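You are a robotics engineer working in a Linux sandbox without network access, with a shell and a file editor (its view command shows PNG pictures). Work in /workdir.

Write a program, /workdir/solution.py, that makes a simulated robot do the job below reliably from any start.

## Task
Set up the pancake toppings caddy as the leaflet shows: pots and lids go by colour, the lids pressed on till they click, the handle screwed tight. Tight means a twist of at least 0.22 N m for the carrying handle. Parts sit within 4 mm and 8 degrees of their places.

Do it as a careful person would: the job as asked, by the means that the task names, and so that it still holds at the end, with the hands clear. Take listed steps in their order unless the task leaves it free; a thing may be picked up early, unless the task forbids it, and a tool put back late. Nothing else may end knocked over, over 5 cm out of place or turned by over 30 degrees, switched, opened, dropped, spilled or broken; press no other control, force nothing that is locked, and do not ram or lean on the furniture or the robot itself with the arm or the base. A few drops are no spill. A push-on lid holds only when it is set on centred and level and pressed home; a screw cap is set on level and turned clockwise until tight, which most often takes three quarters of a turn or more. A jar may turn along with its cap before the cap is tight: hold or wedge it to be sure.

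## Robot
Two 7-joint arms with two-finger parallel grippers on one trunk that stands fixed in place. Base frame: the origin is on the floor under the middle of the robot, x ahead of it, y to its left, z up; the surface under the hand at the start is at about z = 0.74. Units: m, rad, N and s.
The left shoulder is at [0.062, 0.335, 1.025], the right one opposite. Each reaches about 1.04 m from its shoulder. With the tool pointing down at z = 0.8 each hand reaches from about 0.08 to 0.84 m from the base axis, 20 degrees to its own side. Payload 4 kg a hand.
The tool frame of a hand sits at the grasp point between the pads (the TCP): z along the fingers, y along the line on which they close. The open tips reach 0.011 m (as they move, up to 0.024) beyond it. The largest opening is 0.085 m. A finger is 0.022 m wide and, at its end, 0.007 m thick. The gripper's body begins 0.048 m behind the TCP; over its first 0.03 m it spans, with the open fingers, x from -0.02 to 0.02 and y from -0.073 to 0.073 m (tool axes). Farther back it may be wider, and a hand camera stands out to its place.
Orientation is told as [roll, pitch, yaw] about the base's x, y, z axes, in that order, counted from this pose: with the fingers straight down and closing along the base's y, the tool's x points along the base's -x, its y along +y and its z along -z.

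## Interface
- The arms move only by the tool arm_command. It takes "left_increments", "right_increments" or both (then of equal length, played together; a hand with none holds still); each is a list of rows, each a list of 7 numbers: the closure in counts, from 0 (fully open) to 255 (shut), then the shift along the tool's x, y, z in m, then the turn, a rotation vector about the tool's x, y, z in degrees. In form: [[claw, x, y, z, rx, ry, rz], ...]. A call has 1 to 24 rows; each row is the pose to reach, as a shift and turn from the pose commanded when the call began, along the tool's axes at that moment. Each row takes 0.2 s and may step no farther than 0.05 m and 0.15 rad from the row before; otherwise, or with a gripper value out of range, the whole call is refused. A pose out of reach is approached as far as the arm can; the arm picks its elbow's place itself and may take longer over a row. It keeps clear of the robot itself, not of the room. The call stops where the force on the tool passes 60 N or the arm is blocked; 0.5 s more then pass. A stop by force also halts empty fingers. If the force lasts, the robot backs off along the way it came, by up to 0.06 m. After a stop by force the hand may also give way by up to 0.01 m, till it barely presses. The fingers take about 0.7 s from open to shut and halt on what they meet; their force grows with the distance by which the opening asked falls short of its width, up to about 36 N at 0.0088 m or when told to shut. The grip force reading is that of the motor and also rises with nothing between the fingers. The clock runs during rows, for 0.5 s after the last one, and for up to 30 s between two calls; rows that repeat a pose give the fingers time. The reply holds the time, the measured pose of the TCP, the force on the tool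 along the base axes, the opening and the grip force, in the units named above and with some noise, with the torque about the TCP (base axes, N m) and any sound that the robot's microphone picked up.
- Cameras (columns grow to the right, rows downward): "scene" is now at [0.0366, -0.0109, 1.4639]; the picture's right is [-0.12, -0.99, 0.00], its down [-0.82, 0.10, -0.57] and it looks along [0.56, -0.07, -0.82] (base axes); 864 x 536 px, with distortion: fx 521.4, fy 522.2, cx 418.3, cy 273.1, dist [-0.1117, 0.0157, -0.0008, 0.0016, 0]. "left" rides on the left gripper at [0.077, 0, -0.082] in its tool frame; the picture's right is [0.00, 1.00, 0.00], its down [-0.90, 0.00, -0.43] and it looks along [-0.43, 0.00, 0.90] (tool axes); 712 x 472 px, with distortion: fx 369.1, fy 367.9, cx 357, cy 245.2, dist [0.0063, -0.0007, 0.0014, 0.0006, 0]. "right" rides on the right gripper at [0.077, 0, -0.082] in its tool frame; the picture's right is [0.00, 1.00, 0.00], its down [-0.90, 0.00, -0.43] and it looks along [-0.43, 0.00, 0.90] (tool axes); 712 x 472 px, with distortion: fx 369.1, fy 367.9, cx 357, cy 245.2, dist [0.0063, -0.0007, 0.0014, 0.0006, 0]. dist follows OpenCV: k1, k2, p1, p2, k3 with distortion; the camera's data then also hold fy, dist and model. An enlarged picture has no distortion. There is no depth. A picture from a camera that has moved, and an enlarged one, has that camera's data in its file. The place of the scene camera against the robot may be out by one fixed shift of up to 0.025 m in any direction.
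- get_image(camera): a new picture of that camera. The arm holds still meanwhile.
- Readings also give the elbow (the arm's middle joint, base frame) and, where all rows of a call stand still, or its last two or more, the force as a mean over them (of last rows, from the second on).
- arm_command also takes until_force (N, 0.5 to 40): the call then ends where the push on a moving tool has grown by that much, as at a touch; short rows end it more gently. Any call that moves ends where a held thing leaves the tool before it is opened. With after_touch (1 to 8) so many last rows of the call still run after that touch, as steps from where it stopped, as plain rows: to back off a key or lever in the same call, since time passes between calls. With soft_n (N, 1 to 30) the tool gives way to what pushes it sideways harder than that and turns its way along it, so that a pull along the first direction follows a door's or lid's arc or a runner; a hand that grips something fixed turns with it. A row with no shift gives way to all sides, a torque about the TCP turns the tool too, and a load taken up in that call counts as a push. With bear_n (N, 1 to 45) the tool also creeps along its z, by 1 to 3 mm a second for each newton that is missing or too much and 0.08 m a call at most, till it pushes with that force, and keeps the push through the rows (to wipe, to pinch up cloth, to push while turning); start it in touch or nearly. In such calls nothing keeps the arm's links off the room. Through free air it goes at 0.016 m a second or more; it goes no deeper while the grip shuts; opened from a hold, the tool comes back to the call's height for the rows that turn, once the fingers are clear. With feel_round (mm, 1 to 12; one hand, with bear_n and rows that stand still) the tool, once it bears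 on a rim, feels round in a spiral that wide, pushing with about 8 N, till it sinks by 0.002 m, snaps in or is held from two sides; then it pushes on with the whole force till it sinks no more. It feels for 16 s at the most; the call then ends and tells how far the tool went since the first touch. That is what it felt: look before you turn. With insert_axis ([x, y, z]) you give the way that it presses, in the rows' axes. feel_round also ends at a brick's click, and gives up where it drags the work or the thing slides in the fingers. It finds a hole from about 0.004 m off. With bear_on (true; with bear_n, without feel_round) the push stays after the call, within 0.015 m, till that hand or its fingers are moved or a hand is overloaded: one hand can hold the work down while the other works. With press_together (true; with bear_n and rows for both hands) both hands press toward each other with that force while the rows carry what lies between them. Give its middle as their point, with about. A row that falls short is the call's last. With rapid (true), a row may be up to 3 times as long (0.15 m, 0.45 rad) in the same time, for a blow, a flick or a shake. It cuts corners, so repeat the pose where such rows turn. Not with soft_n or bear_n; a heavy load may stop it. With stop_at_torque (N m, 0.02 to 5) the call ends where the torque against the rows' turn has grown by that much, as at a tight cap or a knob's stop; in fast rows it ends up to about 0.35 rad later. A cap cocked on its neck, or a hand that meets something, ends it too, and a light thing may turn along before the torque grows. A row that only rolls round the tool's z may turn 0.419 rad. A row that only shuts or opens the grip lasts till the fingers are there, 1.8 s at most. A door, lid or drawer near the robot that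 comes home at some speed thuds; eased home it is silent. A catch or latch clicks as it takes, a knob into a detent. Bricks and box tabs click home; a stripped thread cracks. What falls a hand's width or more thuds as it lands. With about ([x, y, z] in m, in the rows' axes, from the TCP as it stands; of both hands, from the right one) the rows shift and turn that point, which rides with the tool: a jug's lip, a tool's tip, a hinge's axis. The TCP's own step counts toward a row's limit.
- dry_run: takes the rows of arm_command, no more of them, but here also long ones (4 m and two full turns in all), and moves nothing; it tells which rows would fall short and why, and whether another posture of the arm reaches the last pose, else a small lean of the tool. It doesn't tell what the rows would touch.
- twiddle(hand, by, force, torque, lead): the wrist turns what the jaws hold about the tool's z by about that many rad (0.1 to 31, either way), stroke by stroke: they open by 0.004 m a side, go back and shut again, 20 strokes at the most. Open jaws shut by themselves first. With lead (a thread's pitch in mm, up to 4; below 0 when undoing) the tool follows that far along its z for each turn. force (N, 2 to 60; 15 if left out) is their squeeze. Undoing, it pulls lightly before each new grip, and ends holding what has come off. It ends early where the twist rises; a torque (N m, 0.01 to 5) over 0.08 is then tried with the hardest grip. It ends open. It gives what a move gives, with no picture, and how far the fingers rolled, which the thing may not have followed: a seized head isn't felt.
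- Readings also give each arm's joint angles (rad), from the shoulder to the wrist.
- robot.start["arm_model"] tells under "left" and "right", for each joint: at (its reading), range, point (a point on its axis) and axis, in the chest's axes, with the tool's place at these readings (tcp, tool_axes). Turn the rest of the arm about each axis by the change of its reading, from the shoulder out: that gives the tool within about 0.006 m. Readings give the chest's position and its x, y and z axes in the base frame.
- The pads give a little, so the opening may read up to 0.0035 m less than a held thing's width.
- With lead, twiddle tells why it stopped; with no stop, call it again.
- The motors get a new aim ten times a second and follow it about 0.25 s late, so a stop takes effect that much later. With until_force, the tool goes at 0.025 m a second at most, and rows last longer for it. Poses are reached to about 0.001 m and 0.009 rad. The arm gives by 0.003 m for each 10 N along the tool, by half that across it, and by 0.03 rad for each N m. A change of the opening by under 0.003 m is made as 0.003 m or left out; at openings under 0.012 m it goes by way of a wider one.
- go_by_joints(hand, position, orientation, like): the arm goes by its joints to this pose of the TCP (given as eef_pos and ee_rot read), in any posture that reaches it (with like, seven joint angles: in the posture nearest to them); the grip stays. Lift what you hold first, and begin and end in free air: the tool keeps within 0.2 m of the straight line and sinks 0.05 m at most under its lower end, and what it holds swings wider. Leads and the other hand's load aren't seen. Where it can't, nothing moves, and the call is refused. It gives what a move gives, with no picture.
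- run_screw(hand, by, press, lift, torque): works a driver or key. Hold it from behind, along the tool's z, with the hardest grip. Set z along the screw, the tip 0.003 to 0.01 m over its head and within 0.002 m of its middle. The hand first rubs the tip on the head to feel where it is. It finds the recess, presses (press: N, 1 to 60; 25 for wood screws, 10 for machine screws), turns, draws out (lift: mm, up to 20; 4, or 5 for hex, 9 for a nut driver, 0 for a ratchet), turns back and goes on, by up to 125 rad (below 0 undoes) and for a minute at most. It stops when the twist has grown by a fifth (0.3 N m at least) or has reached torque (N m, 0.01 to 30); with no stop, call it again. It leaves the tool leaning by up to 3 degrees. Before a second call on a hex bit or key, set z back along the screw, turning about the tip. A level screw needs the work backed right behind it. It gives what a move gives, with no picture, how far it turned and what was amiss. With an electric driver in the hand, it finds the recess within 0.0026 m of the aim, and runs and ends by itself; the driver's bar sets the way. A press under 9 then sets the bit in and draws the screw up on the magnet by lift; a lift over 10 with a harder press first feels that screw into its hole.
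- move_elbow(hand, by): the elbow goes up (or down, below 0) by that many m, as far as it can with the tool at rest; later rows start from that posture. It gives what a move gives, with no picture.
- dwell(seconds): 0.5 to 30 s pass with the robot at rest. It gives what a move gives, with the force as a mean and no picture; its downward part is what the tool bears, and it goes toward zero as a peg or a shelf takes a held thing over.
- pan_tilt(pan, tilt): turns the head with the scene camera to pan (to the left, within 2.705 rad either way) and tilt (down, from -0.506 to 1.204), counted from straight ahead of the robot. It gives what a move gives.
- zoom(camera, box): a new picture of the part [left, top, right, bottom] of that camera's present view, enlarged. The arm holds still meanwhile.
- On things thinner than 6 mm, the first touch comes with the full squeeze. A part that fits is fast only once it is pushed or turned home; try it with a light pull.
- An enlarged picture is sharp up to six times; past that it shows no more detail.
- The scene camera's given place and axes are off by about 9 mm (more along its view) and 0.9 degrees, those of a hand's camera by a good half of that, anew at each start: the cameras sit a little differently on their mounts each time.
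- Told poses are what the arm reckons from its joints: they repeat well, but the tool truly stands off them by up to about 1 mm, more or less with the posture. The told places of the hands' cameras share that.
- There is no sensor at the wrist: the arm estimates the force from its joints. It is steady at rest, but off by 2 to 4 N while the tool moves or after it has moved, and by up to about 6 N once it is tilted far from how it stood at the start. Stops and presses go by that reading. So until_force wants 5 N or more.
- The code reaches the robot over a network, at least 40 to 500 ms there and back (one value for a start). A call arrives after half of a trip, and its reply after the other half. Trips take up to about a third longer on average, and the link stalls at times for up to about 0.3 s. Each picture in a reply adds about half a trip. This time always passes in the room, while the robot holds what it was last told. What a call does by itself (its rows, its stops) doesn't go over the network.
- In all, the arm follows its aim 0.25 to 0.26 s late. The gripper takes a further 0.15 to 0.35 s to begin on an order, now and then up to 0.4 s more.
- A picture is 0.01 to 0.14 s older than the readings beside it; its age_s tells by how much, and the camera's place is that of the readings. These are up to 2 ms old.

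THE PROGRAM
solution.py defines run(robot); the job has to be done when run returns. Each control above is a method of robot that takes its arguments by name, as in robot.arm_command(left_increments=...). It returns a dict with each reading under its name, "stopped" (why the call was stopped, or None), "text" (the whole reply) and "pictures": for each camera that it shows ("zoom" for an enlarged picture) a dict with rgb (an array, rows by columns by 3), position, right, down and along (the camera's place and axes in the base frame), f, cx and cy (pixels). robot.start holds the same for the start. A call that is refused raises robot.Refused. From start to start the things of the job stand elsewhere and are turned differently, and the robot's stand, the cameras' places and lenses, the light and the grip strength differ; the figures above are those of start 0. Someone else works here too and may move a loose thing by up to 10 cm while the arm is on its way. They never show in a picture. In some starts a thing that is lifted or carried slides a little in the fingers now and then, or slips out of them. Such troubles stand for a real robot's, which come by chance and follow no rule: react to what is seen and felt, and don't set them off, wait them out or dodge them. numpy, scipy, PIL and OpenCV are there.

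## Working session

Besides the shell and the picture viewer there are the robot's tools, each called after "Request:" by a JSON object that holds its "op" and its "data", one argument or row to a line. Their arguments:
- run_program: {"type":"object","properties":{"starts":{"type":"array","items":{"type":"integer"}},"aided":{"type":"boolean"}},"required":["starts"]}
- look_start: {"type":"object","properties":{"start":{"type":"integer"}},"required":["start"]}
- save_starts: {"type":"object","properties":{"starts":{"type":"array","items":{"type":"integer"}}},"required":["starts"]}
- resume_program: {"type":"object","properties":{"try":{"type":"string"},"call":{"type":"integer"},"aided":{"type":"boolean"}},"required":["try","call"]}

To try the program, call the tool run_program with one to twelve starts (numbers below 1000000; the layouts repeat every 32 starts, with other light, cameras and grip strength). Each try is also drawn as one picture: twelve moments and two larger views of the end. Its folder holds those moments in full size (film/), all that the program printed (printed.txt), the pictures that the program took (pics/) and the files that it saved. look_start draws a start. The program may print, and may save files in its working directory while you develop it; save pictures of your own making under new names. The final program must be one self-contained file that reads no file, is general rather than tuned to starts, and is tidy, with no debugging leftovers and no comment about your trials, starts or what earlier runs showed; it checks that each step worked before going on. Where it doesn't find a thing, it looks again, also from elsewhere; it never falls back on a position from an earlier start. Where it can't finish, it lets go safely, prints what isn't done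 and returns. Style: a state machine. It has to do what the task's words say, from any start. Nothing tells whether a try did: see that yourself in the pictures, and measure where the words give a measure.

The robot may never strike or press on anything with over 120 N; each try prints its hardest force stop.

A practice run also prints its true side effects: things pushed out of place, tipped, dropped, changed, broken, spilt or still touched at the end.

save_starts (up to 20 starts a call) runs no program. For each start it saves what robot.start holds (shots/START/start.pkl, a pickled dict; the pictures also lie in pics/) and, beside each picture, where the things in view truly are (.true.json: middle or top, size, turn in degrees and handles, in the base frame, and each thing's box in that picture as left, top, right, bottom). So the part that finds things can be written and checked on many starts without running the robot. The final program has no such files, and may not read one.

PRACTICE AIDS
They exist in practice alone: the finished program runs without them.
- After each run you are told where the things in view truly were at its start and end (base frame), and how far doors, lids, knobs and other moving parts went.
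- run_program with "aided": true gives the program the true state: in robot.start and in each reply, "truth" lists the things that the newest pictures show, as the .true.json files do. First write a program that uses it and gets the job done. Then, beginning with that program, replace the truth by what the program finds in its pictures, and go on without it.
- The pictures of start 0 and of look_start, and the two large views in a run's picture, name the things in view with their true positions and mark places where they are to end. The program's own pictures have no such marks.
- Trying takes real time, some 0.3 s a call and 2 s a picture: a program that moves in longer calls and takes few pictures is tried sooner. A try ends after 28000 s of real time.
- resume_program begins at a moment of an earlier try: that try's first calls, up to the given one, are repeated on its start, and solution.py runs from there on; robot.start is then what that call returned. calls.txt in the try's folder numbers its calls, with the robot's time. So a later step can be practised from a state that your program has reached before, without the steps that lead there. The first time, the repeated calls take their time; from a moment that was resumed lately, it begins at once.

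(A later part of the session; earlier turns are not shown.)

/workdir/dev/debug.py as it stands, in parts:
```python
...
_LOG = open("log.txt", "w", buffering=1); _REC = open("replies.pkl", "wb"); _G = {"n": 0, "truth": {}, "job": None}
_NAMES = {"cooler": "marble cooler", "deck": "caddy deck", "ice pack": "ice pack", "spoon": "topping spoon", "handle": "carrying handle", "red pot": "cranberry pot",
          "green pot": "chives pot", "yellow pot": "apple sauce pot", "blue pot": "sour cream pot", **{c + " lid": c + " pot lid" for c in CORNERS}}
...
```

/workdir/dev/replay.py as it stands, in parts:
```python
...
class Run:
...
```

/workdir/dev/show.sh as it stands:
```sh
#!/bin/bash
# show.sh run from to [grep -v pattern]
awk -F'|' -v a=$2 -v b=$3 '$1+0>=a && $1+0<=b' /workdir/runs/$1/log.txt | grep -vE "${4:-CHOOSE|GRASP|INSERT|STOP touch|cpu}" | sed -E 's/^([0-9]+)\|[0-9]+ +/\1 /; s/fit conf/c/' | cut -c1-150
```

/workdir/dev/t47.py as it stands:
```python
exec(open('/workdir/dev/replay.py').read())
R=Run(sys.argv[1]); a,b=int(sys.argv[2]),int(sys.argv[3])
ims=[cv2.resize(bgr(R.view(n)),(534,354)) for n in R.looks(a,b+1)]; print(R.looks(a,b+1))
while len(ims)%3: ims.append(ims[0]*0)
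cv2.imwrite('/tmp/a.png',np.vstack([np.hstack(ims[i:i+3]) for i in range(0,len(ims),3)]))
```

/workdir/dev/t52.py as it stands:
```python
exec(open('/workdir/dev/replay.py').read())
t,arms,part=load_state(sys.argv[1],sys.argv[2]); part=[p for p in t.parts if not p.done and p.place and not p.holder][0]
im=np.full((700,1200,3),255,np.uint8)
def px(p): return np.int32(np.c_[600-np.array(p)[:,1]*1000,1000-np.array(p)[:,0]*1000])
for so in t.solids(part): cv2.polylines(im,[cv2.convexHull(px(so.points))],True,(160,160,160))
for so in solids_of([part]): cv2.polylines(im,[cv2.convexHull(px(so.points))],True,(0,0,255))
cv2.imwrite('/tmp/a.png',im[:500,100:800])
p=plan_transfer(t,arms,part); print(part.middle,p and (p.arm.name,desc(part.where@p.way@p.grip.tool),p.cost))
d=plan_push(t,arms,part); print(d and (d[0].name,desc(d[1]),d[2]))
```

```bash
cd /workdir; grep -h "force on the tool passed" runs/02[2-9]*/log.txt runs/030*/log.txt | cut -c1-110; n=$(grep -n "passed its limit" runs/028_start200/log.txt | head -1 | cut -d: -f1); sed -n "$((n-8)),$((n+4))p" runs/028_start200/log.txt | cut -c1-140; python3 dev/t52.py 030_start196 282_choose; python3 dev/t47.py 030_start196 276 282
```

```text
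742|1356     arm_command STOP stopped in row 2 (right hand): the force on the tool passed its limit at 60 N (t
128|229     arm_command STOP stopped in row 2 (left hand): the force on the tool passed its limit at 60 N (the
312|777     arm_command STOP stopped in row 7 (left hand): the force on the tool passed its limit at 60 N (the
117|212 CARRY deck held (-0.3 0.0 -0.0)0.0d gap 28.1
119|216   hold T(0.1 0.0 0.3)-0.5d
119|216   fit stay cooler 0.00/0 (-0.0 -0.0 0.0)0.0d T(0.5 0.6 -0.0)-0.1d
120|216   fit meas cooler 0.45/237 (-2.9 -0.9 -0.0)0.2d T(-2.3 -0.3 -0.0)0.1d
123|221 INSERT deck 
124|224     arm_command STOP touch  
126|227   lean sank 0.0 h 6.5
127|227   hold T(-0.4 -0.3 2.0)-0.2d
128|229     arm_command STOP stopped in row 2 (left hand): the force on the tool passed its limit at 60 N (the readings are from after the s
129|230     arm_command STOP touch  
131|232   lean sank 0.0 h -0.5
131|232 RELEASE deck at (5.7 -8.6 -0.5)1.8d F[ 1.5 -0.1 -2.9]
134|235 CHOOSE deck 
[ 0.3485 -0.2411  0.8031] None
None
[277, 280, 282]
```

View /tmp/a.png

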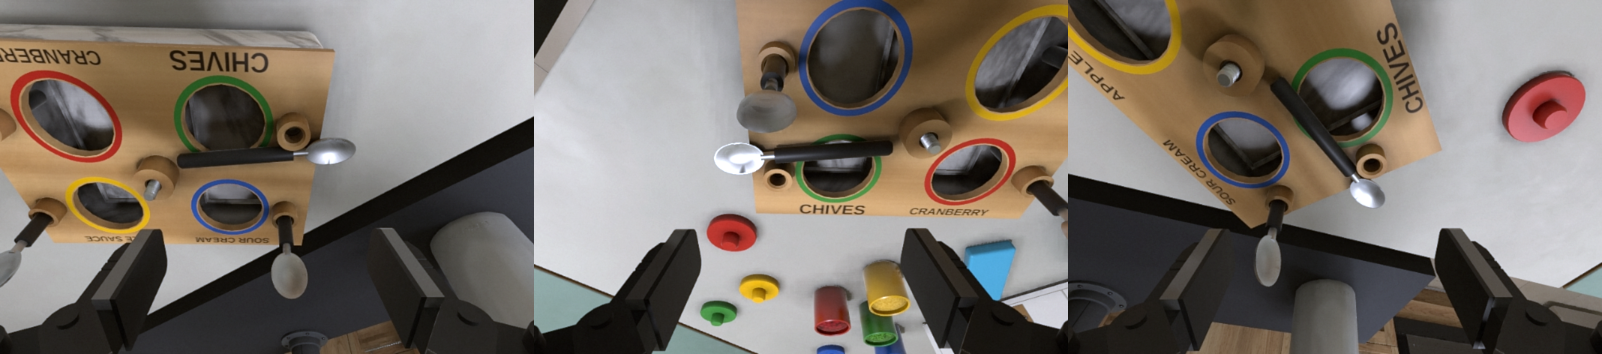

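```bash
cd /workdir; grep -l "^742|1356" runs/02[2-9]*/log.txt; python3 - <<'E'
exec(open('/workdir/dev/replay.py').read())
R=Run('028_start200')
for n in range(123,133):
    c,k,r=R.calls[n]
    if c=='arm_command': print(n,{a:b for a,b in k.items() if 'incr' not in a},r['clock'],r['left_eef_pos'],r['left_ee_rot'],r['left_ft_force'],r['left_wrist_torque'],r['left_finger_gap'])
print(R.calls[128][2]['text'][:900])
E
grep -h -B3 -A3 "^742|1356" runs/02[2-9]*/log.txt | cut -c1-150; echo; grep -hE "arm_command +(STOP )?.*\[" runs/0[12]*/log.txt | wc -l;  grep -h "lean sank" runs/02[0-9]*/log.txt -B3 | grep -A3 "INSERT deck" | grep "lean" | awk '{print $NF}' | sort -n | tr '\n' ' '
```

```text
runs/023_start64/log.txt
123 {} 220.6 [0.5546, 0.0006, 0.8758] [0.003, -0.002, 2.583] [0.9, 1.2, -2.5] [-0.16, 0.41, -0.12] 0.0281
124 {'until_force': 7} 223.9 [0.5551, -0.0001, 0.8238] [0.002, -0.002, 2.583] [0.2, 1.8, -0.1] [-0.07, -0.07, 0.04] 0.0281
125 {} 225.0 [0.5552, -0.0001, 0.8238] [0.002, -0.002, 2.583] [-1.8, 3.7, 7.8] [-0.15, 0.1, -0.05] 0.0281
126 {} 226.6 [0.5561, -0.0035, 0.8303] [0.024, 0.007, 2.58] [4.6, 3.4, -3.2] [-0.43, 0.13, -0.11] 0.0281
128 {'bear_n': 8, 'feel_round': 3, 'insert_axis': [-0.006999942833473391, -0.02399710812520143, 0.9996875209794083]} 228.9 [0.5587, -0.0062, 0.8271] [0.021, 0.026, 2.579] [0.0, 1.4, -2.0] [-0.25, 0.09, 0.0] 0.0281
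129 {'until_force': 7} 230.2 [0.5592, -0.0057, 0.8237] [0.017, 0.024, 2.581] [-0.3, 2.1, -0.2] [-0.21, 0.1, 0.06] 0.0281
130 {} 231.3 [0.5593, -0.0057, 0.8237] [0.017, 0.026, 2.581] [-2.4, 3.5, 7.5] [-0.25, 0.13, 0.15] 0.0281
131 {} 232.3 [0.5598, -0.0071, 0.8233] [0.014, 0.028, 2.58] [1.5, -0.1, -2.9] [-0.05, -0.22, 0.0] 0.0281
132 {} 233.8 [0.5591, -0.0059, 0.8236] [0.028, 0.026, 2.582] [-1.2, 1.5, -2.7] [-0.28, -0.11, -0.13] 0.041
clock: 228.9
left_eef_pos: [0.5587, -0.0062, 0.8271]
left_ee_rot: [0.021, 0.026, 2.579]
left_ft_force: [0.0, 1.4, -2.0]
left_mean force: [4.02, 3.08, 1.64]
left_wrist_torque: [-0.25, 0.09, 0.0]
left_finger_gap: 0.0281
left_grip_force: 24.9
left_joint angles: [0.599, 0.871, 0.037, 1.23, -0.058, 1.016, 0.016]
left_elbow: [0.3289, 0.1531, 1.2962]
right_eef_pos: [0.3706, -0.58, 1.0803]
right_ee_rot: [-0.005, -0.003, -1.567]
right_ft_force: [1.4, 0.3, 0.5]
right_mean force: [0.33, 2.5, -1.1]
right_wrist_torque: [-0.01, 0.29, -0.3]
right_finger_gap: 0.0663
right_grip_force: 0.0
right_joint angles: [-0.602, 0.209, 0.094, 1.51, -0.014, 1.424, 2.271]
right_elbow: [0.13, -0.384, 1.436]
left joints allow a turn about the tool's z of: [3.665, -3.665]
chest position: [0.0001, 0.0, 1.0247]
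chest axes: [[1.0, 0.0, 0.0], [0.0, 1.0, 0.0], [0.0, 0.0, 1.0]]
head pan, tilt: [0.0, 0.951]
stops so far: 1, the
733|1347     arm_command STOP touch  
735|1349   lean sank 0.3 h -1.7
735|1349 PRESS yellow lid at (0.3 0.7 -1.7)0.3d F[0.3 0.7 1.3]
742|1356     arm_command STOP stopped in row 2 (right hand): the force on the tool passed its limit at 60 N (the readings are from after the stop); th
742|1356   lean sank 0.6 h -2.3
742|1356 TROUBLE it did not click
742|1356 GIVE_UP yellow lid 
745|1367     arm_command STOP touch  
749|1378 END

30
-2.1 -1.4 -0.6 -0.3 -0.3 -0.2 -0.2 -0.1 -0.1 -0.1 0.0 0.1 0.1 0.2 0.2 0.2 0.2 0.2 0.3 0.3 0.3 0.3 0.3 0.3 0.5 0.5 0.5 0.5 0.6 6.5 
```

```bash
cd /workdir; python3 - <<'E'
exec(open('/workdir/dev/replay.py').read())
R=Run('028_start200')
for n in (124,125,126,128,130,131):
    c,k,r=R.calls[n]
    print(n,np.round(np.array(k['left_increments'])[-1],4),r['left_joint angles'],r['text'].partition('head pan')[2][20:420].replace('\n',' | '))
for n in (120,127,133): 
    tr=R.calls[n][2].get('truth',[]); print(n,R.calls[n][0],[(t['name'],t['centre'],t.get('yaw'),t.get('tilt')) for t in tr if t['name'] in('marble cooler','caddy deck')])
E
dev/show.sh 023_start64 715 745 "cpu|cand" | head -30
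```

```text
124 [198.       0.0001  -0.0002   0.066    0.       0.       0.    ] [0.609, 0.88, 0.049, 1.222, -0.047, 1.042, 0.005]  | stopped in row 14 (left hand): the force on the tool changed by as much as was asked; the commanded pose now lies on the row's line, as far along as the tool got
125 [198.      0.     -0.      0.006   0.      0.      0.   ] [0.609, 0.88, 0.049, 1.222, -0.047, 1.042, 0.005] 
126 [198.     -0.      0.     -0.006   0.      0.      0.   ] [0.593, 0.871, 0.035, 1.218, -0.059, 1.047, 0.019] 
128 [198.   0.   0.   0.   0.   0.   0.] [0.599, 0.871, 0.037, 1.23, -0.058, 1.016, 0.016]  | stops so far: 1, the hardest at 60 N | stopped in row 2 (left hand): the force on the tool passed its limit at 60 N (the readings are from after the stop); the commanded pose is now the measured one
130 [198.      -0.0001  -0.0001   0.006    0.       0.       0.    ] [0.6, 0.876, 0.038, 1.23, -0.054, 1.009, 0.012]  | stops so far: 1, the hardest at 60 N
131 [198.       0.0002   0.0001  -0.006    0.       0.       0.    ] [0.604, 0.876, 0.04, 1.23, -0.052, 1.005, 0.009]  | stops so far: 1, the hardest at 60 N
120 zoom [('marble cooler', [0.554, 0.0, 0.783], -176.0, 0), ('caddy deck', [0.554, 0.0, 0.85], -176.0, 0)]
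127 get_image [('marble cooler', [0.557, -0.004, 0.783], -176.0, 0), ('caddy deck', [0.556, -0.004, 0.804], -176.0, 0)]
133 arm_command [('marble cooler', [0.554, -0.005, 0.783], -175.0, 0), ('caddy deck', [0.553, -0.004, 0.799], -175.0, 0)]
722 lean sank 6.3 h -2.1
722 TROUBLE it did not click
722 RECOVER yellow lid 
723 CARRY yellow lid held (0.0 0.0 0.0)0.0d gap 19.6
724 TROUBLE right arm: the arm fell short
724 RECOVER yellow lid 
725 CARRY yellow lid held (0.0 0.0 0.0)0.0d gap 19.6
727 hold T(0.8 -1.0 -0.2)
727 c deck 0.96/180 (0.3 -0.2 -0.0)0.2d T(0.2 -0.4 -0.5)-0.1d
732 INSERT yellow lid 
733 arm_command STOP touch  
735 lean sank 0.3 h -1.7
735 PRESS yellow lid at (0.3 0.7 -1.7)0.3d F[0.3 0.7 1.3]
742 arm_command STOP stopped in row 2 (right hand): the force on the tool passed its limit at 60 N (the readings are from after the stop); the command
742 lean sank 0.6 h -2.3
742 TROUBLE it did not click
742 GIVE_UP yellow lid 
745 arm_command STOP touch  
```

```bash
cd /workdir; ls; wc -l src/*; cat dev/build.sh
```

```text
dev
pics
runs
shots
solution.py
src
start0
    18 src/00_head.py
   164 src/10_geometry.py
   142 src/20_models.py
   460 src/30_vision.py
   226 src/40_arm.py
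   424 src/50_things.py
   237 src/60_planning.py
   497 src/70_job.py
  2168 total
#!/bin/bash
# build.sh [extra files...]  -> solution.py
cd /workdir; cat src/*.py "$@" > solution.py; python3 -c "import ast;ast.parse(open('/workdir/solution.py').read())"
```

```bash
cd /workdir; cat src/00_head.py src/10_geometry.py src/20_models.py
```

```text
"""Sets up the pancake toppings caddy in the leaflet's order.

Two ice packs go into the cooler, the deck goes on top and the handle is screwed onto the post;
then come the pots and their lids, by colour, and last the four spoons. `Job` is the state machine.
"""

import contextlib
import copy
import enum
import functools
import itertools
from collections import Counter, namedtuple

import cv2
import numpy as np
from scipy.spatial import ConvexHull
from scipy.spatial.transform import Rotation

# --------------------------------------------------------------------------------------
# Geometry: a pose is a 4 x 4 matrix in metres; bodies are convex.
# --------------------------------------------------------------------------------------

TABLE = 0.74
FINGERS_DOWN = np.diag([-1.0, 1.0, -1.0])


def pose(position=(0, 0, 0), rotation=None):
    result = np.eye(4)
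    result[:3, 3] = position
    if rotation is not None:
        result[:3, :3] = rotation
    return result


def shift(x=0.0, y=0.0, z=0.0):
    return pose((x, y, z))


def turn(axis, angle):
    i, j = {"x": (1, 2), "y": (2, 0), "z": (0, 1)}[axis]
    result = np.eye(4)
    result[[i, j, j, i], [i, j, i, j]] = np.cos(angle), np.cos(angle), np.sin(angle), -np.sin(angle)
    return result


def level(position, yaw=0.0):
    return pose(position) @ turn("z", yaw)


def from_step(step):
    return pose(step[:3], Rotation.from_rotvec(step[3:]).as_matrix())


def to_step(transform):
    return np.r_[transform[:3, 3], Rotation.from_matrix(transform[:3, :3]).as_rotvec()]


def inverse(transform):
    back = transform[:3, :3].T
    return pose(-back @ transform[:3, 3], back)


def moved(transform, points):
    return np.asarray(points, float) @ transform[:3, :3].T + transform[:3, 3]


def place_of(transform):
    return transform[:3, 3]


def tilt_of(transform):
    return np.arccos(np.clip(transform[2, 2], -1, 1))


def bearing(vector):
    return np.arctan2(vector[1], vector[0])


def wrapped(angle):
    return (angle + np.pi) % (2 * np.pi) - np.pi


def length(vector):
    return float(np.linalg.norm(vector))


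def apart(first, second):
    return length(place_of(first) - place_of(second))


@functools.cache
def turns(degrees):
    """Turns about z, so many degrees apart."""
    return [turn("z", angle) for angle in np.radians(np.arange(0, 360, degrees))]


def disc(radius, z, x=0.0, y=0.0):
    angles = np.linspace(0, 2 * np.pi, 48, endpoint=False)
    return np.c_[x + radius * np.cos(angles), y + radius * np.sin(angles), np.full(len(angles), z)]


def lathe(profile, x=0.0, y=0.0):
    """A body of revolution from (radius, height) pairs."""
    return np.vstack([disc(radius, z, x, y) for radius, z in profile])


def block(low, high):
    return np.array(list(itertools.product(*zip(low, high))), float)


def panel(half_x, half_y, z):
    return block((-half_x, -half_y, z), (half_x, half_y, z))[::2]


def rounded_block(half_x, half_y, height, radius):
    directions = np.array([(np.cos(a) * np.cos(b), np.sin(a) * np.cos(b), np.sin(b))
                           for a in np.radians(np.arange(7.5, 360, 15))
                           for b in np.radians(np.arange(-82.5, 90, 15))])
    core = np.array([half_x, half_y, height / 2]) - radius
    return np.sign(directions) * core + radius * directions + (0, 0, height / 2)


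class Solid:
    """A convex body, for clearance and for lines of sight."""

    def __init__(self, points, planes=None):
        if planes is None:
            hull = ConvexHull(points)
            points, planes = points[hull.vertices], np.unique(hull.equations.round(4), axis=0)
        self.points, self.planes = points, planes
        self.low, self.high = points.min(0), points.max(0)

    def at(self, where):
        return Solid(moved(where, self.points), self.planes @ inverse(where))

    def distance(self, points, horizon):
        """How near the points come, if that is less than the horizon."""
        reach = max(horizon, 0)
        near = points[np.all((points > self.low - reach) & (points < self.high + reach), axis=1)]
        return (near @ self.planes[:, :3].T + self.planes[:, 3]).max(1).min(initial=horizon)

    def entry(self, eye, rays, margin):
        """How far each unit ray from the eye goes till it enters the body, grown by the margin; inf if it misses."""
        beside = np.linalg.norm(np.cross(rays, (self.low + self.high) / 2 - eye), axis=1)
        near = beside < length(self.high - self.low) / 2 + margin
        slopes = rays[near] @ self.planes[:, :3].T + 1e-12
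        crossings = (margin - self.planes @ np.r_[eye, 1]) / slopes
        enter, leave = np.where(slopes < 0, crossings, 0).max(1), np.where(slopes > 0, crossings, 9).min(1)
        depths = np.full(len(rays), np.inf)
        depths[near] = np.where(enter < leave, enter, np.inf)
        return depths

    def hides(self, eye, points, margin=0.002):
        """Which points lie behind the body, grown by the margin, as seen from the eye."""
        spans = np.linalg.norm(points - eye, axis=1)
        return self.entry(eye, (points - eye) / spans[:, None], margin) < spans - 3 * margin

    def skin(self, spacing):
        """Points spread over the surface."""
        clouds = [self.points]
        for a, b, c in self.points[ConvexHull(self.points).simplices]:
            count = int(max(length(a - b), length(b - c), length(c - a)) / spacing * 1.5) + 1
            i, j = np.tril_indices(count + 1)
            clouds.append(a + np.outer(count - i, b - a) / count + np.outer(j, c - a) / count)
        cloud = np.vstack(clouds)
        return cloud[np.unique(np.round(cloud / spacing), axis=0, return_index=True)[1]]


def nearness(points, solids, horizon):
    """How near the points come to the solids, up to the horizon."""
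    low, high, least = points.min(0) - abs(horizon), points.max(0) + abs(horizon), horizon
    for solid in solids:
        if (solid.high > low).all() and (solid.low < high).all():
            least = solid.distance(points, least)
    return least


def clearance(points, solids, horizon):
    """The same with the table included; being flat and well known, it counts as three times as far."""
    return nearness(points, solids, min(horizon, 3 * (points[:, 2].min() - TABLE)))


# --------------------------------------------------------------------------------------
# Models. Each has its origin in the middle of its foot, with z up.
# --------------------------------------------------------------------------------------

# A convex body whose outline shows in `colour`; it `hides` the outlines that fall within it.
# In place of a colour: an "edge" or "opening" has any colour, a "line" shows only through the opening,
# and a "rim" only to the side from which its points run anticlockwise.
Outline = namedtuple("Outline", "points colour hides", defaults=(True,))
LINES = ("opening", "line")
ANY_EDGE = (*LINES, "edge", "rim")


class Model:
    """`alike` lists the turns that leave the thing as it is.

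    Its solid `bodies`, the `patches` of colour by which it is searched for, and the outlines
    that tell how it lies when it has `tumbled`, default to its outlines.
    """

    def __init__(self, outlines, alike=(np.eye(4),), bodies=None, patches=None, tumbled=None):
        self.outlines, self.alike, self.tumbled = outlines, alike, tumbled or outlines
        self.patches = patches or [outline for outline in outlines if outline.colour not in ANY_EDGE]
        self.colour = outlines[0].colour
        self.round = len(alike) > 2
        self.solids = [Solid(body) for body in bodies or [outline.points for outline in outlines]]
        self.points = np.vstack([solid.points for solid in self.solids])
        self.middle = (self.points.min(0) + self.points.max(0)) / 2
        self.radius = np.linalg.norm(self.points - self.middle, axis=1).max()

    def skin(self):
        return np.vstack([solid.skin(0.008) for solid in self.solids])

    def at(self, where):
        return [solid.at(where) for solid in self.solids]


CORNERS = {"red": (1, -1), "green": (-1, -1), "yellow": (1, 1), "blue": (-1, 1)}
HOLES = {colour: (0.050 * x, 0.039 * y) for colour, (x, y) in CORNERS.items()}
SOCKETS = {colour: (0.095 * x, 0.039 * y) for colour, (x, y) in CORNERS.items()}
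BAYS = (0.05, -0.05)
RACK_HOLES = [shift(x, 0, 0.008) for x in (0.075, 0.025, -0.025, -0.075)]

COOLER = Model(
    [Outline(rounded_block(0.115, 0.086, 0.0515, 0.005), "marble", False),
     Outline(panel(0.1065, 0.078, 0.050), "opening", False),
     Outline(disc(0.011, 0.0505), "line", False), Outline(disc(0.003, 0.086), "line", False)]
    + [Outline(panel(0.0293 + ridge, 0.0672 + ridge, 0.0185) + (x, 0, 0), "line", False)
       for x in BAYS for ridge in (0, 0.0021)], turns(180),
    [block((x, -0.086, 0), (x + 0.010, 0.086, 0.052)) for x in (-0.115, 0.105)]
    + [block((-0.115, y, 0), (0.115, y + 0.010, 0.052)) for y in (-0.086, 0.076)]
    + [block((-0.115, -0.086, 0), (0.115, 0.086, 0.010)),
       lathe([(0.011, 0), (0.011, 0.044)]), lathe([(0.004, 0.044), (0.004, 0.086)])])
ICE_PACK = Model([Outline(rounded_block(0.0267, 0.0646, 0.016, 0.003) + (0, 0, 0.001), "ice")], turns(180),
                 [block((-0.027, -0.065, 0), (0.027, 0.065, 0.017))])
DECK_PLATE = block((-0.115, -0.086, 0.005), (0.115, 0.086, 0.013))
DECK_STUBS = [lathe([(0.014, 0.013), (0.014, 0.029)])] + [
    lathe([(0.0105, 0.013), (0.0105, 0.025)], x, y) for x, y in SOCKETS.values()]
DECK = Model(
    [Outline(DECK_PLATE, "wood", False)]
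    + [Outline(disc(0.0325, 0.013, x, y), colour, False) for colour, (x, y) in HOLES.items()]
    + [Outline(stub, None) for stub in DECK_STUBS],
    bodies=[DECK_PLATE, block((-0.104, -0.075, 0), (0.104, 0.075, 0.005))] + DECK_STUBS)
HANDLE = Model([Outline(lathe(profile), "black") for profile in (
    [(0.008, 0.041), (0.018, 0.047), (0.018, 0.061), (0.0172, 0.0632), (0.015, 0.064)],
    [(0.008, 0.024), (0.008, 0.041)],
    [(0.011, 0), (0.011, 0.016), (0.008, 0.024)])], turns(15))
POT_BODY = lathe([(0.0225, 0), (0.026, 0.0035), (0.026, 0.052)])
POTS = {colour: Model([Outline(disc(0.0259, 0.0515), colour, False)], turns(15), [POT_BODY],
                      [Outline(POT_BODY, colour, False)] + [Outline(disc(0.022, 0.049), "cream")] * (colour == "blue"),
                      [Outline(POT_BODY, colour, False), Outline(disc(0.0233, 0.0515), "rim", False)])
        for colour in CORNERS}
LID_BODIES = [lathe([(0.0287, 0), (0.0287, 0.010)]), lathe([(0.0095, 0.010), (0.0090, 0.024)])]
LID_RIMS = [Outline(disc(0.0088, 0.024), "rim", False), Outline(disc(0.0265, 0)[::-1], "rim", False)]
LIDS = {colour: Model([Outline(body, colour) for body in LID_BODIES], turns(15),
                      tumbled=[Outline(body, colour) for body in LID_BODIES] + LID_RIMS) for colour in CORNERS}
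SPOON_BOWL = lathe([(np.cos(u), np.sin(u)) for u in np.linspace(0, 1.4, 5)])[::2, [0, 2, 1]] * (0.012, 0.006, 0.0175)
SPOON = Model([Outline(lathe([(0.0054, 0), (0.0054, 0.080)]), "black"),
               Outline(SPOON_BOWL + (0, -0.0022, 0.105), "edge"),
               Outline(lathe([(0.0025, 0.080), (0.0025, 0.089)]), None)])
RACK_BODIES = [block((-0.095, -0.024, 0), (0.1005, 0.024, 0.030)), block((0.1005, -0.024, 0), (0.1545, 0.024, 0.008)),
               lathe([(0.0035, 0.008), (0.0035, 0.020)], 0.128)]
RACK = Model([Outline(body, "wood") for body in RACK_BODIES[:2]] + [Outline(RACK_BODIES[0][1::2], "opening", False)],
             bodies=RACK_BODIES)


def on_leaflet(points):
    """From (rightward, upward) on the leaflet's leaning board to its model's frame."""
    across, upward = np.array(points, float).T[:2]
    return np.c_[upward * np.sin(0.52), -across, upward * np.cos(0.52)]


LEAFLET_BOARD = on_leaflet(block((-0.212, 0), (0.212, 0.305)))
LEAFLET = Model(
    [Outline(on_leaflet(block((0.054, 0.013), (0.146, 0.082))), "wood", False),
     Outline(on_leaflet([(0.032, 0.250), (0.088, 0.233), (0.070, 0.201), (0.010, 0.223)]), "wood", False),
     Outline(on_leaflet([(-0.068, 0.248), (-0.048, 0.243), (-0.067, 0.217), (-0.083, 0.222)]), "ice", False)]
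    + [Outline(on_leaflet(disc(0.013, 0, 0.100 + 0.020 * x, 0.0475 + 0.0155 * y)), colour, False)
       for colour, (x, y) in CORNERS.items()],
    bodies=[np.vstack([LEAFLET_BOARD, LEAFLET_BOARD * (1.3, 1, 0)])])

# The wall, and the end of the table where other work stands.
SURROUNDINGS = [Solid(block((0.98, -1.0, TABLE), (1.2, 1.0, 1.6))), Solid(block((0.3, 0.62, TABLE), (1.0, 1.0, 0.95)))]

FULL_OPENING = 0.085
FINGER_HALF_WIDTH = 0.011
HAND_CAMERA = np.array([0.077, 0.0, -0.082])
WRIST = np.array([0.0, 0.0, -0.309])
HAND_BODY = [Solid(body) for body in (
    block((-0.016, -0.022, -0.095), (0.016, 0.022, -0.047)),
    lathe([(0.038, -0.092), (0.040, -0.160), (0.047, -0.200), (0.047, -0.360)]),
    block((-0.056, -0.022, -0.123), (-0.030, 0.022, -0.078)),
    block((0.060, -0.016, -0.120), (0.098, 0.016, -0.079)),
    block((0.035, -0.047, -0.182), (0.079, 0.047, -0.124)))]

Hand = namedtuple("Hand", "fingers solids skin")


def finger_reach(opening):
    """How far the finger tips stand beyond the tool point; they swing on a link."""
    return np.sqrt(0.0575 ** 2 - (opening / 2 - 0.0055) ** 2) - 0.033


@functools.cache
def hand_model(opening_mm):
    """The gripper and the wrist in the tool frame: the fingers' model, all solids, and points over their surface."""
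    half, tip = opening_mm / 2000, finger_reach(opening_mm / 1000)
    linkage = [(0.0135, half, tip - 0.038), (0.0135, half + 0.014, tip - 0.036), (0.0135, half + 0.032, tip - 0.044),
               (0.0135, 0.064 + 0.2 * half, -0.062 - 0.65 * half), (0.0195, 0.006, -0.085),
               (0.0195, half + 0.002, tip - 0.058)]
    pad = block((-FINGER_HALF_WIDTH, half, tip - 0.038), (FINGER_HALF_WIDTH, half + 0.0075, tip))
    pad_outline = block((-FINGER_HALF_WIDTH, half + 0.0002, tip - 0.038), (0.0085, half + 0.0085, tip - 0.0005))
    backing = [block((-0.009, half + 0.0075, tip - 0.038), (0.009, half + 0.0135, tip - 0.006)),
               np.array([(side * x, y, z) for x, y, z in linkage for side in (-1, 1)])]
    mirrors = ((1, 1, 1), (1, -1, 1))
    fingers = Model([Outline(body * mirror, "black" if body is pad_outline else None)
                     for mirror in mirrors for body in [pad_outline] + backing],
                    bodies=[body * mirror for mirror in mirrors for body in [pad] + backing])
    skin = [solid.skin(0.006) for solid in fingers.solids] + [solid.skin(0.012) for solid in HAND_BODY]
    return Hand(fingers, fingers.solids + HAND_BODY, np.vstack(skin))
```

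```bash
cd /workdir; cat src/40_arm.py
```

```text
# --------------------------------------------------------------------------------------
# The arms.
# --------------------------------------------------------------------------------------

UPPER_ARM, FOREARM = 0.421, 0.314
STRETCH_RANGE = (0.28, 0.718)
BEND_RANGE = (0.3, 1.95)
ROLL_LIMIT = 1.3
TWIST_LIMIT = 2.8
ROWS_PER_CALL = 24
TOUCH_FORCE = 7


# The distance from shoulder to wrist, and the wrist's three joint angles.
Posture = namedtuple("Posture", "stretch roll bend twist")


class Trouble(Exception):
    """A step did not work out; the message says how."""


def tool_pose(position, yaw, pitch=0.0):
    """Fingers down, then leaned; at yaw 0 the camera is on the robot's side and pitch < 0 points away."""
    return level(position, yaw) @ turn("y", pitch) @ pose(rotation=FINGERS_DOWN)


def aimed(point, yaw, pitch, distance):
    """The tool pose from which the hand's camera sees the point just over the finger tips."""
    tool = tool_pose(point, yaw, pitch)
    return tool @ pose(-HAND_CAMERA - distance * np.array([-0.35, 0, 0.937]))


def lean_of(tool):
    return np.pi - tilt_of(tool)


def yaw_and_lean(tool):
    """Splits a tool's orientation into a turn about the vertical and a lean (rotation vector) after it."""
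    rotation = Rotation.from_matrix(tool[:3, :3] @ FINGERS_DOWN)
    _, _, z, w = rotation.as_quat()
    yaw = 2 * np.arctan2(z, w)
    return yaw, (Rotation.from_euler("z", -yaw) * rotation).as_rotvec()


def between(start, end, step, angle_step):
    """The poses of a straight move in even steps, without its start."""
    change = to_step(inverse(start) @ end)
    count = int(max(length(change[:3]) / step, length(change[3:]) / angle_step) + 0.999) or 1
    return [start @ from_step(change * i / count) for i in range(1, count + 1)]


class Link:
    """Passes calls to the robot, and keeps the newest readings and the sounds."""

    def __init__(self, robot):
        self.robot = robot
        self.readings = dict(robot.start)
        self.heard = ""

    def call(self, control, **arguments):
        try:
            reply = getattr(self.robot, control)(**arguments)
        except self.robot.Refused as refusal:
            raise Trouble(f"{control} was refused: {refusal}") from refusal
        self.readings.update(reply)
        self.heard += reply["text"].partition("heard:")[2]
        return reply


class Arm:
    def __init__(self, link, name):
        self.link, self.name = link, name
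        self.side = 1 if name == "left" else -1
        self.camera = Camera(link.robot.start["pictures"][name], self.tool)
        self.shoulder = np.add(link.readings["chest position"], link.robot.start["arm_model"][name]["point"][1])
        self.home = tool_pose((0.37, 0.58 * self.side, 1.08), np.pi / 2 * self.side)
        self.opening = FULL_OPENING
        self.view = None

    def reading(self, what):
        return np.array(self.link.readings[f"{self.name}_{what}"])

    @property
    def tool(self):
        turned = Rotation.from_euler("xyz", self.reading("ee_rot")).as_matrix()
        return pose(self.reading("eef_pos"), turned @ FINGERS_DOWN)

    @property
    def gap(self):
        return float(self.reading("finger_gap"))

    @property
    def hand(self):
        return hand_model(round(self.gap * 1000))

    def solids(self):
        """The hand and the arm's two long links, as they stand."""
        joints = [self.shoulder, self.reading("elbow"), moved(self.tool, WRIST)]
        ball = rounded_block(0.06, 0.06, 0.12, 0.06)[::5] - (0, 0, 0.06)
        return ([solid.at(self.tool) for solid in self.hand.solids]
                + [Solid(np.vstack([ball + near, ball + far])) for near, far in zip(joints, joints[1:])])

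    def grips(self, width):
        """Whether the fingers are shut on something of about that width."""
        return abs(self.gap - width) < min(0.0045, width / 4) and self.reading("grip_force") > 8

    def posture(self, tool):
        """The posture in which the arm reaches the pose with its elbow up."""
        reach = moved(tool, WRIST) - self.shoulder
        stretch = length(reach)
        cosine = (FOREARM ** 2 + stretch ** 2 - UPPER_ARM ** 2) / (2 * FOREARM * stretch)
        slope = np.arcsin(reach[2] / stretch) - np.arccos(np.clip(cosine, -1, 1))
        along, aside, up = (turn("y", slope) @ turn("z", -bearing(reach)) @ tool)[:3, :3]
        return Posture(stretch, np.arctan2(aside[2], -up[2]), np.arccos(np.clip(along[2], -1, 1)),
                       self.side * np.arctan2(-along[1], along[0]))

    def strain(self, tool):
        """How awkward the pose is; infinite if it is out of reach."""
        stretch, roll, bend, twist = self.posture(tool)
        if not (STRETCH_RANGE[0] < stretch < STRETCH_RANGE[1] and BEND_RANGE[0] < bend < BEND_RANGE[1]
                and abs(roll) < ROLL_LIMIT and abs(twist) < TWIST_LIMIT and lean_of(tool) < 1.1):
            return np.inf
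        return (3 * lean_of(tool) + max(-tool[2, 0], 0) + 0.05 * abs(twist) + ramp(abs(twist), 2.2, TWIST_LIMIT)
                + 0.7 * ramp(stretch, 0.68, STRETCH_RANGE[1]) + 0.7 * ramp(stretch, 0.38, STRETCH_RANGE[0]))

    def can_follow(self, way):
        """Whether the joints stay within their ranges through the poses."""
        _, rolls, bends, twists = np.transpose([self.posture(tool) for tool in way])
        twists = np.unwrap(np.r_[self.reading("joint angles")[6], twists])
        return (abs(twists[-1]) < np.pi and bends.max() < BEND_RANGE[1] + 0.05 and abs(rolls).max() < ROLL_LIMIT + 0.25
                and max(tool[2, 3] for tool in way) < 1.2)

    def in_reach(self, tool):
        """The pose, shifted level toward or away from the shoulder as far as the arm's length demands."""
        reach = moved(tool, WRIST) - self.shoulder
        stretch = np.clip(length(reach), STRETCH_RANGE[0] - 0.01, STRETCH_RANGE[1] + 0.006)
        flat = np.sqrt(max(stretch ** 2 - reach[2] ** 2, 0))
        return shift(*reach[:2] * (flat / length(reach[:2]) - 1)) @ tool

    def command(self, poses, **options):
        """One call, with a row for each pose; returns why it was stopped, or None."""
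        claw = float(np.clip(round(255 * (1 - self.opening / FULL_OPENING)), 0, 255))
        back = inverse(self.tool)
        steps = [to_step(back @ target) for target in poses]
        rows = [[claw, *step[:3].tolist(), *np.degrees(step[3:]).tolist()] for step in steps]
        return self.link.call("arm_command", **{f"{self.name}_increments": rows}, **options)["stopped"]

    def follow(self, path, step=0.045, angle_step=0.14, **options):
        """Goes through the poses; returns why it was stopped, or None."""
        path = list(path)
        while path:
            poses, last = [], self.tool
            while path and len(poses) < ROWS_PER_CALL:
                steps = between(last, path[0], step, angle_step)
                if len(poses) + len(steps) <= ROWS_PER_CALL:
                    last = path.pop(0)
                poses += steps[:ROWS_PER_CALL - len(poses)]
            stopped = self.command(poses, **options)
            if stopped:
                return stopped
            miss = to_step(inverse(self.tool) @ poses[-1])
            if length(miss[:3]) > 0.015 or length(miss[3:]) > 0.1:
                return "the arm fell short"
        return None

    def move(self, path, **options):
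        stopped = self.follow(path, **options)
        if stopped:
            raise Trouble(f"{self.name} arm: {stopped}")

    def feel(self, *path):
        """Goes slowly through the poses; returns whether a touch stopped it."""
        stopped = self.follow(path, step=0.005, until_force=TOUCH_FORCE)
        if stopped and "as much as was asked" not in stopped:
            raise Trouble(f"{self.name} arm: {stopped}")
        return bool(stopped)

    def lean(self, depth, until=lambda: True):
        """Presses down by aiming lower, `depth` at a time, then eases off; returns how far the tool really sank."""
        first, aimed_lower = self.tool[2, 3], 0.0
        while aimed_lower == 0 or not until() and aimed_lower < 0.06:
            if self.command([shift(z=-depth) @ self.tool] * 2):
                return first - self.tool[2, 3]
            aimed_lower += depth
        sunk = first - self.tool[2, 3]
        self.command([shift(z=(aimed_lower - sunk) * share) @ self.tool for share in (0.5, 1)])
        return sunk

    def settle(self, target, tolerance=0.0005):
        """Trims the pose by the readings."""
        for _ in range(4):
            error = to_step(inverse(self.tool) @ target)
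            if length(error[:3]) < tolerance and length(error[3:]) < 10 * tolerance:
                return
            self.move([target], step=0.01, angle_step=0.05)

    def set_opening(self, opening):
        self.opening = opening
        self.command([self.tool] * 2)

    def rise(self, height, draw=0.0):
        """Goes straight up, after drawing back along the fingers by `draw`."""
        drawn = self.tool @ shift(z=-draw)
        shares = (0 if draw else 0.1, 0.3, 0.6, 1)
        self.move([self.in_reach(shift(z=height * share) @ drawn) for share in shares], step=0.03)

    def is_contorted(self):
        """Whether the joints have left the elbow-up posture that the plans count on."""
        _, shoulder, swivel, _, roll, bend, _ = self.reading("joint angles")
        return shoulder < 0 or abs(swivel) > 0.6 or bend < 0 or abs(roll) > 2

    def unfold(self):
        """Goes home by the joints, so that the arm works elbow up whatever posture it was in."""
        self.link.call("go_by_joints", hand=self.name, position=place_of(self.home).tolist(),
                       orientation=[0, 0, self.side * np.pi / 2], like=[-0.65, 0.25, 0, 1.55, 0, 1.35, 2.2])

    def look(self):
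        picture = self.link.call("get_image", camera=self.name)["pictures"][self.name]
        self.view = View(picture, self.camera, self.tool, self.hand.fingers.at(self.tool))
        return self.view

    def look_at_hand(self):
        """A new picture in the tool's frame."""
        return self.look().of_carrier().behind(self.hand.fingers.solids)
```

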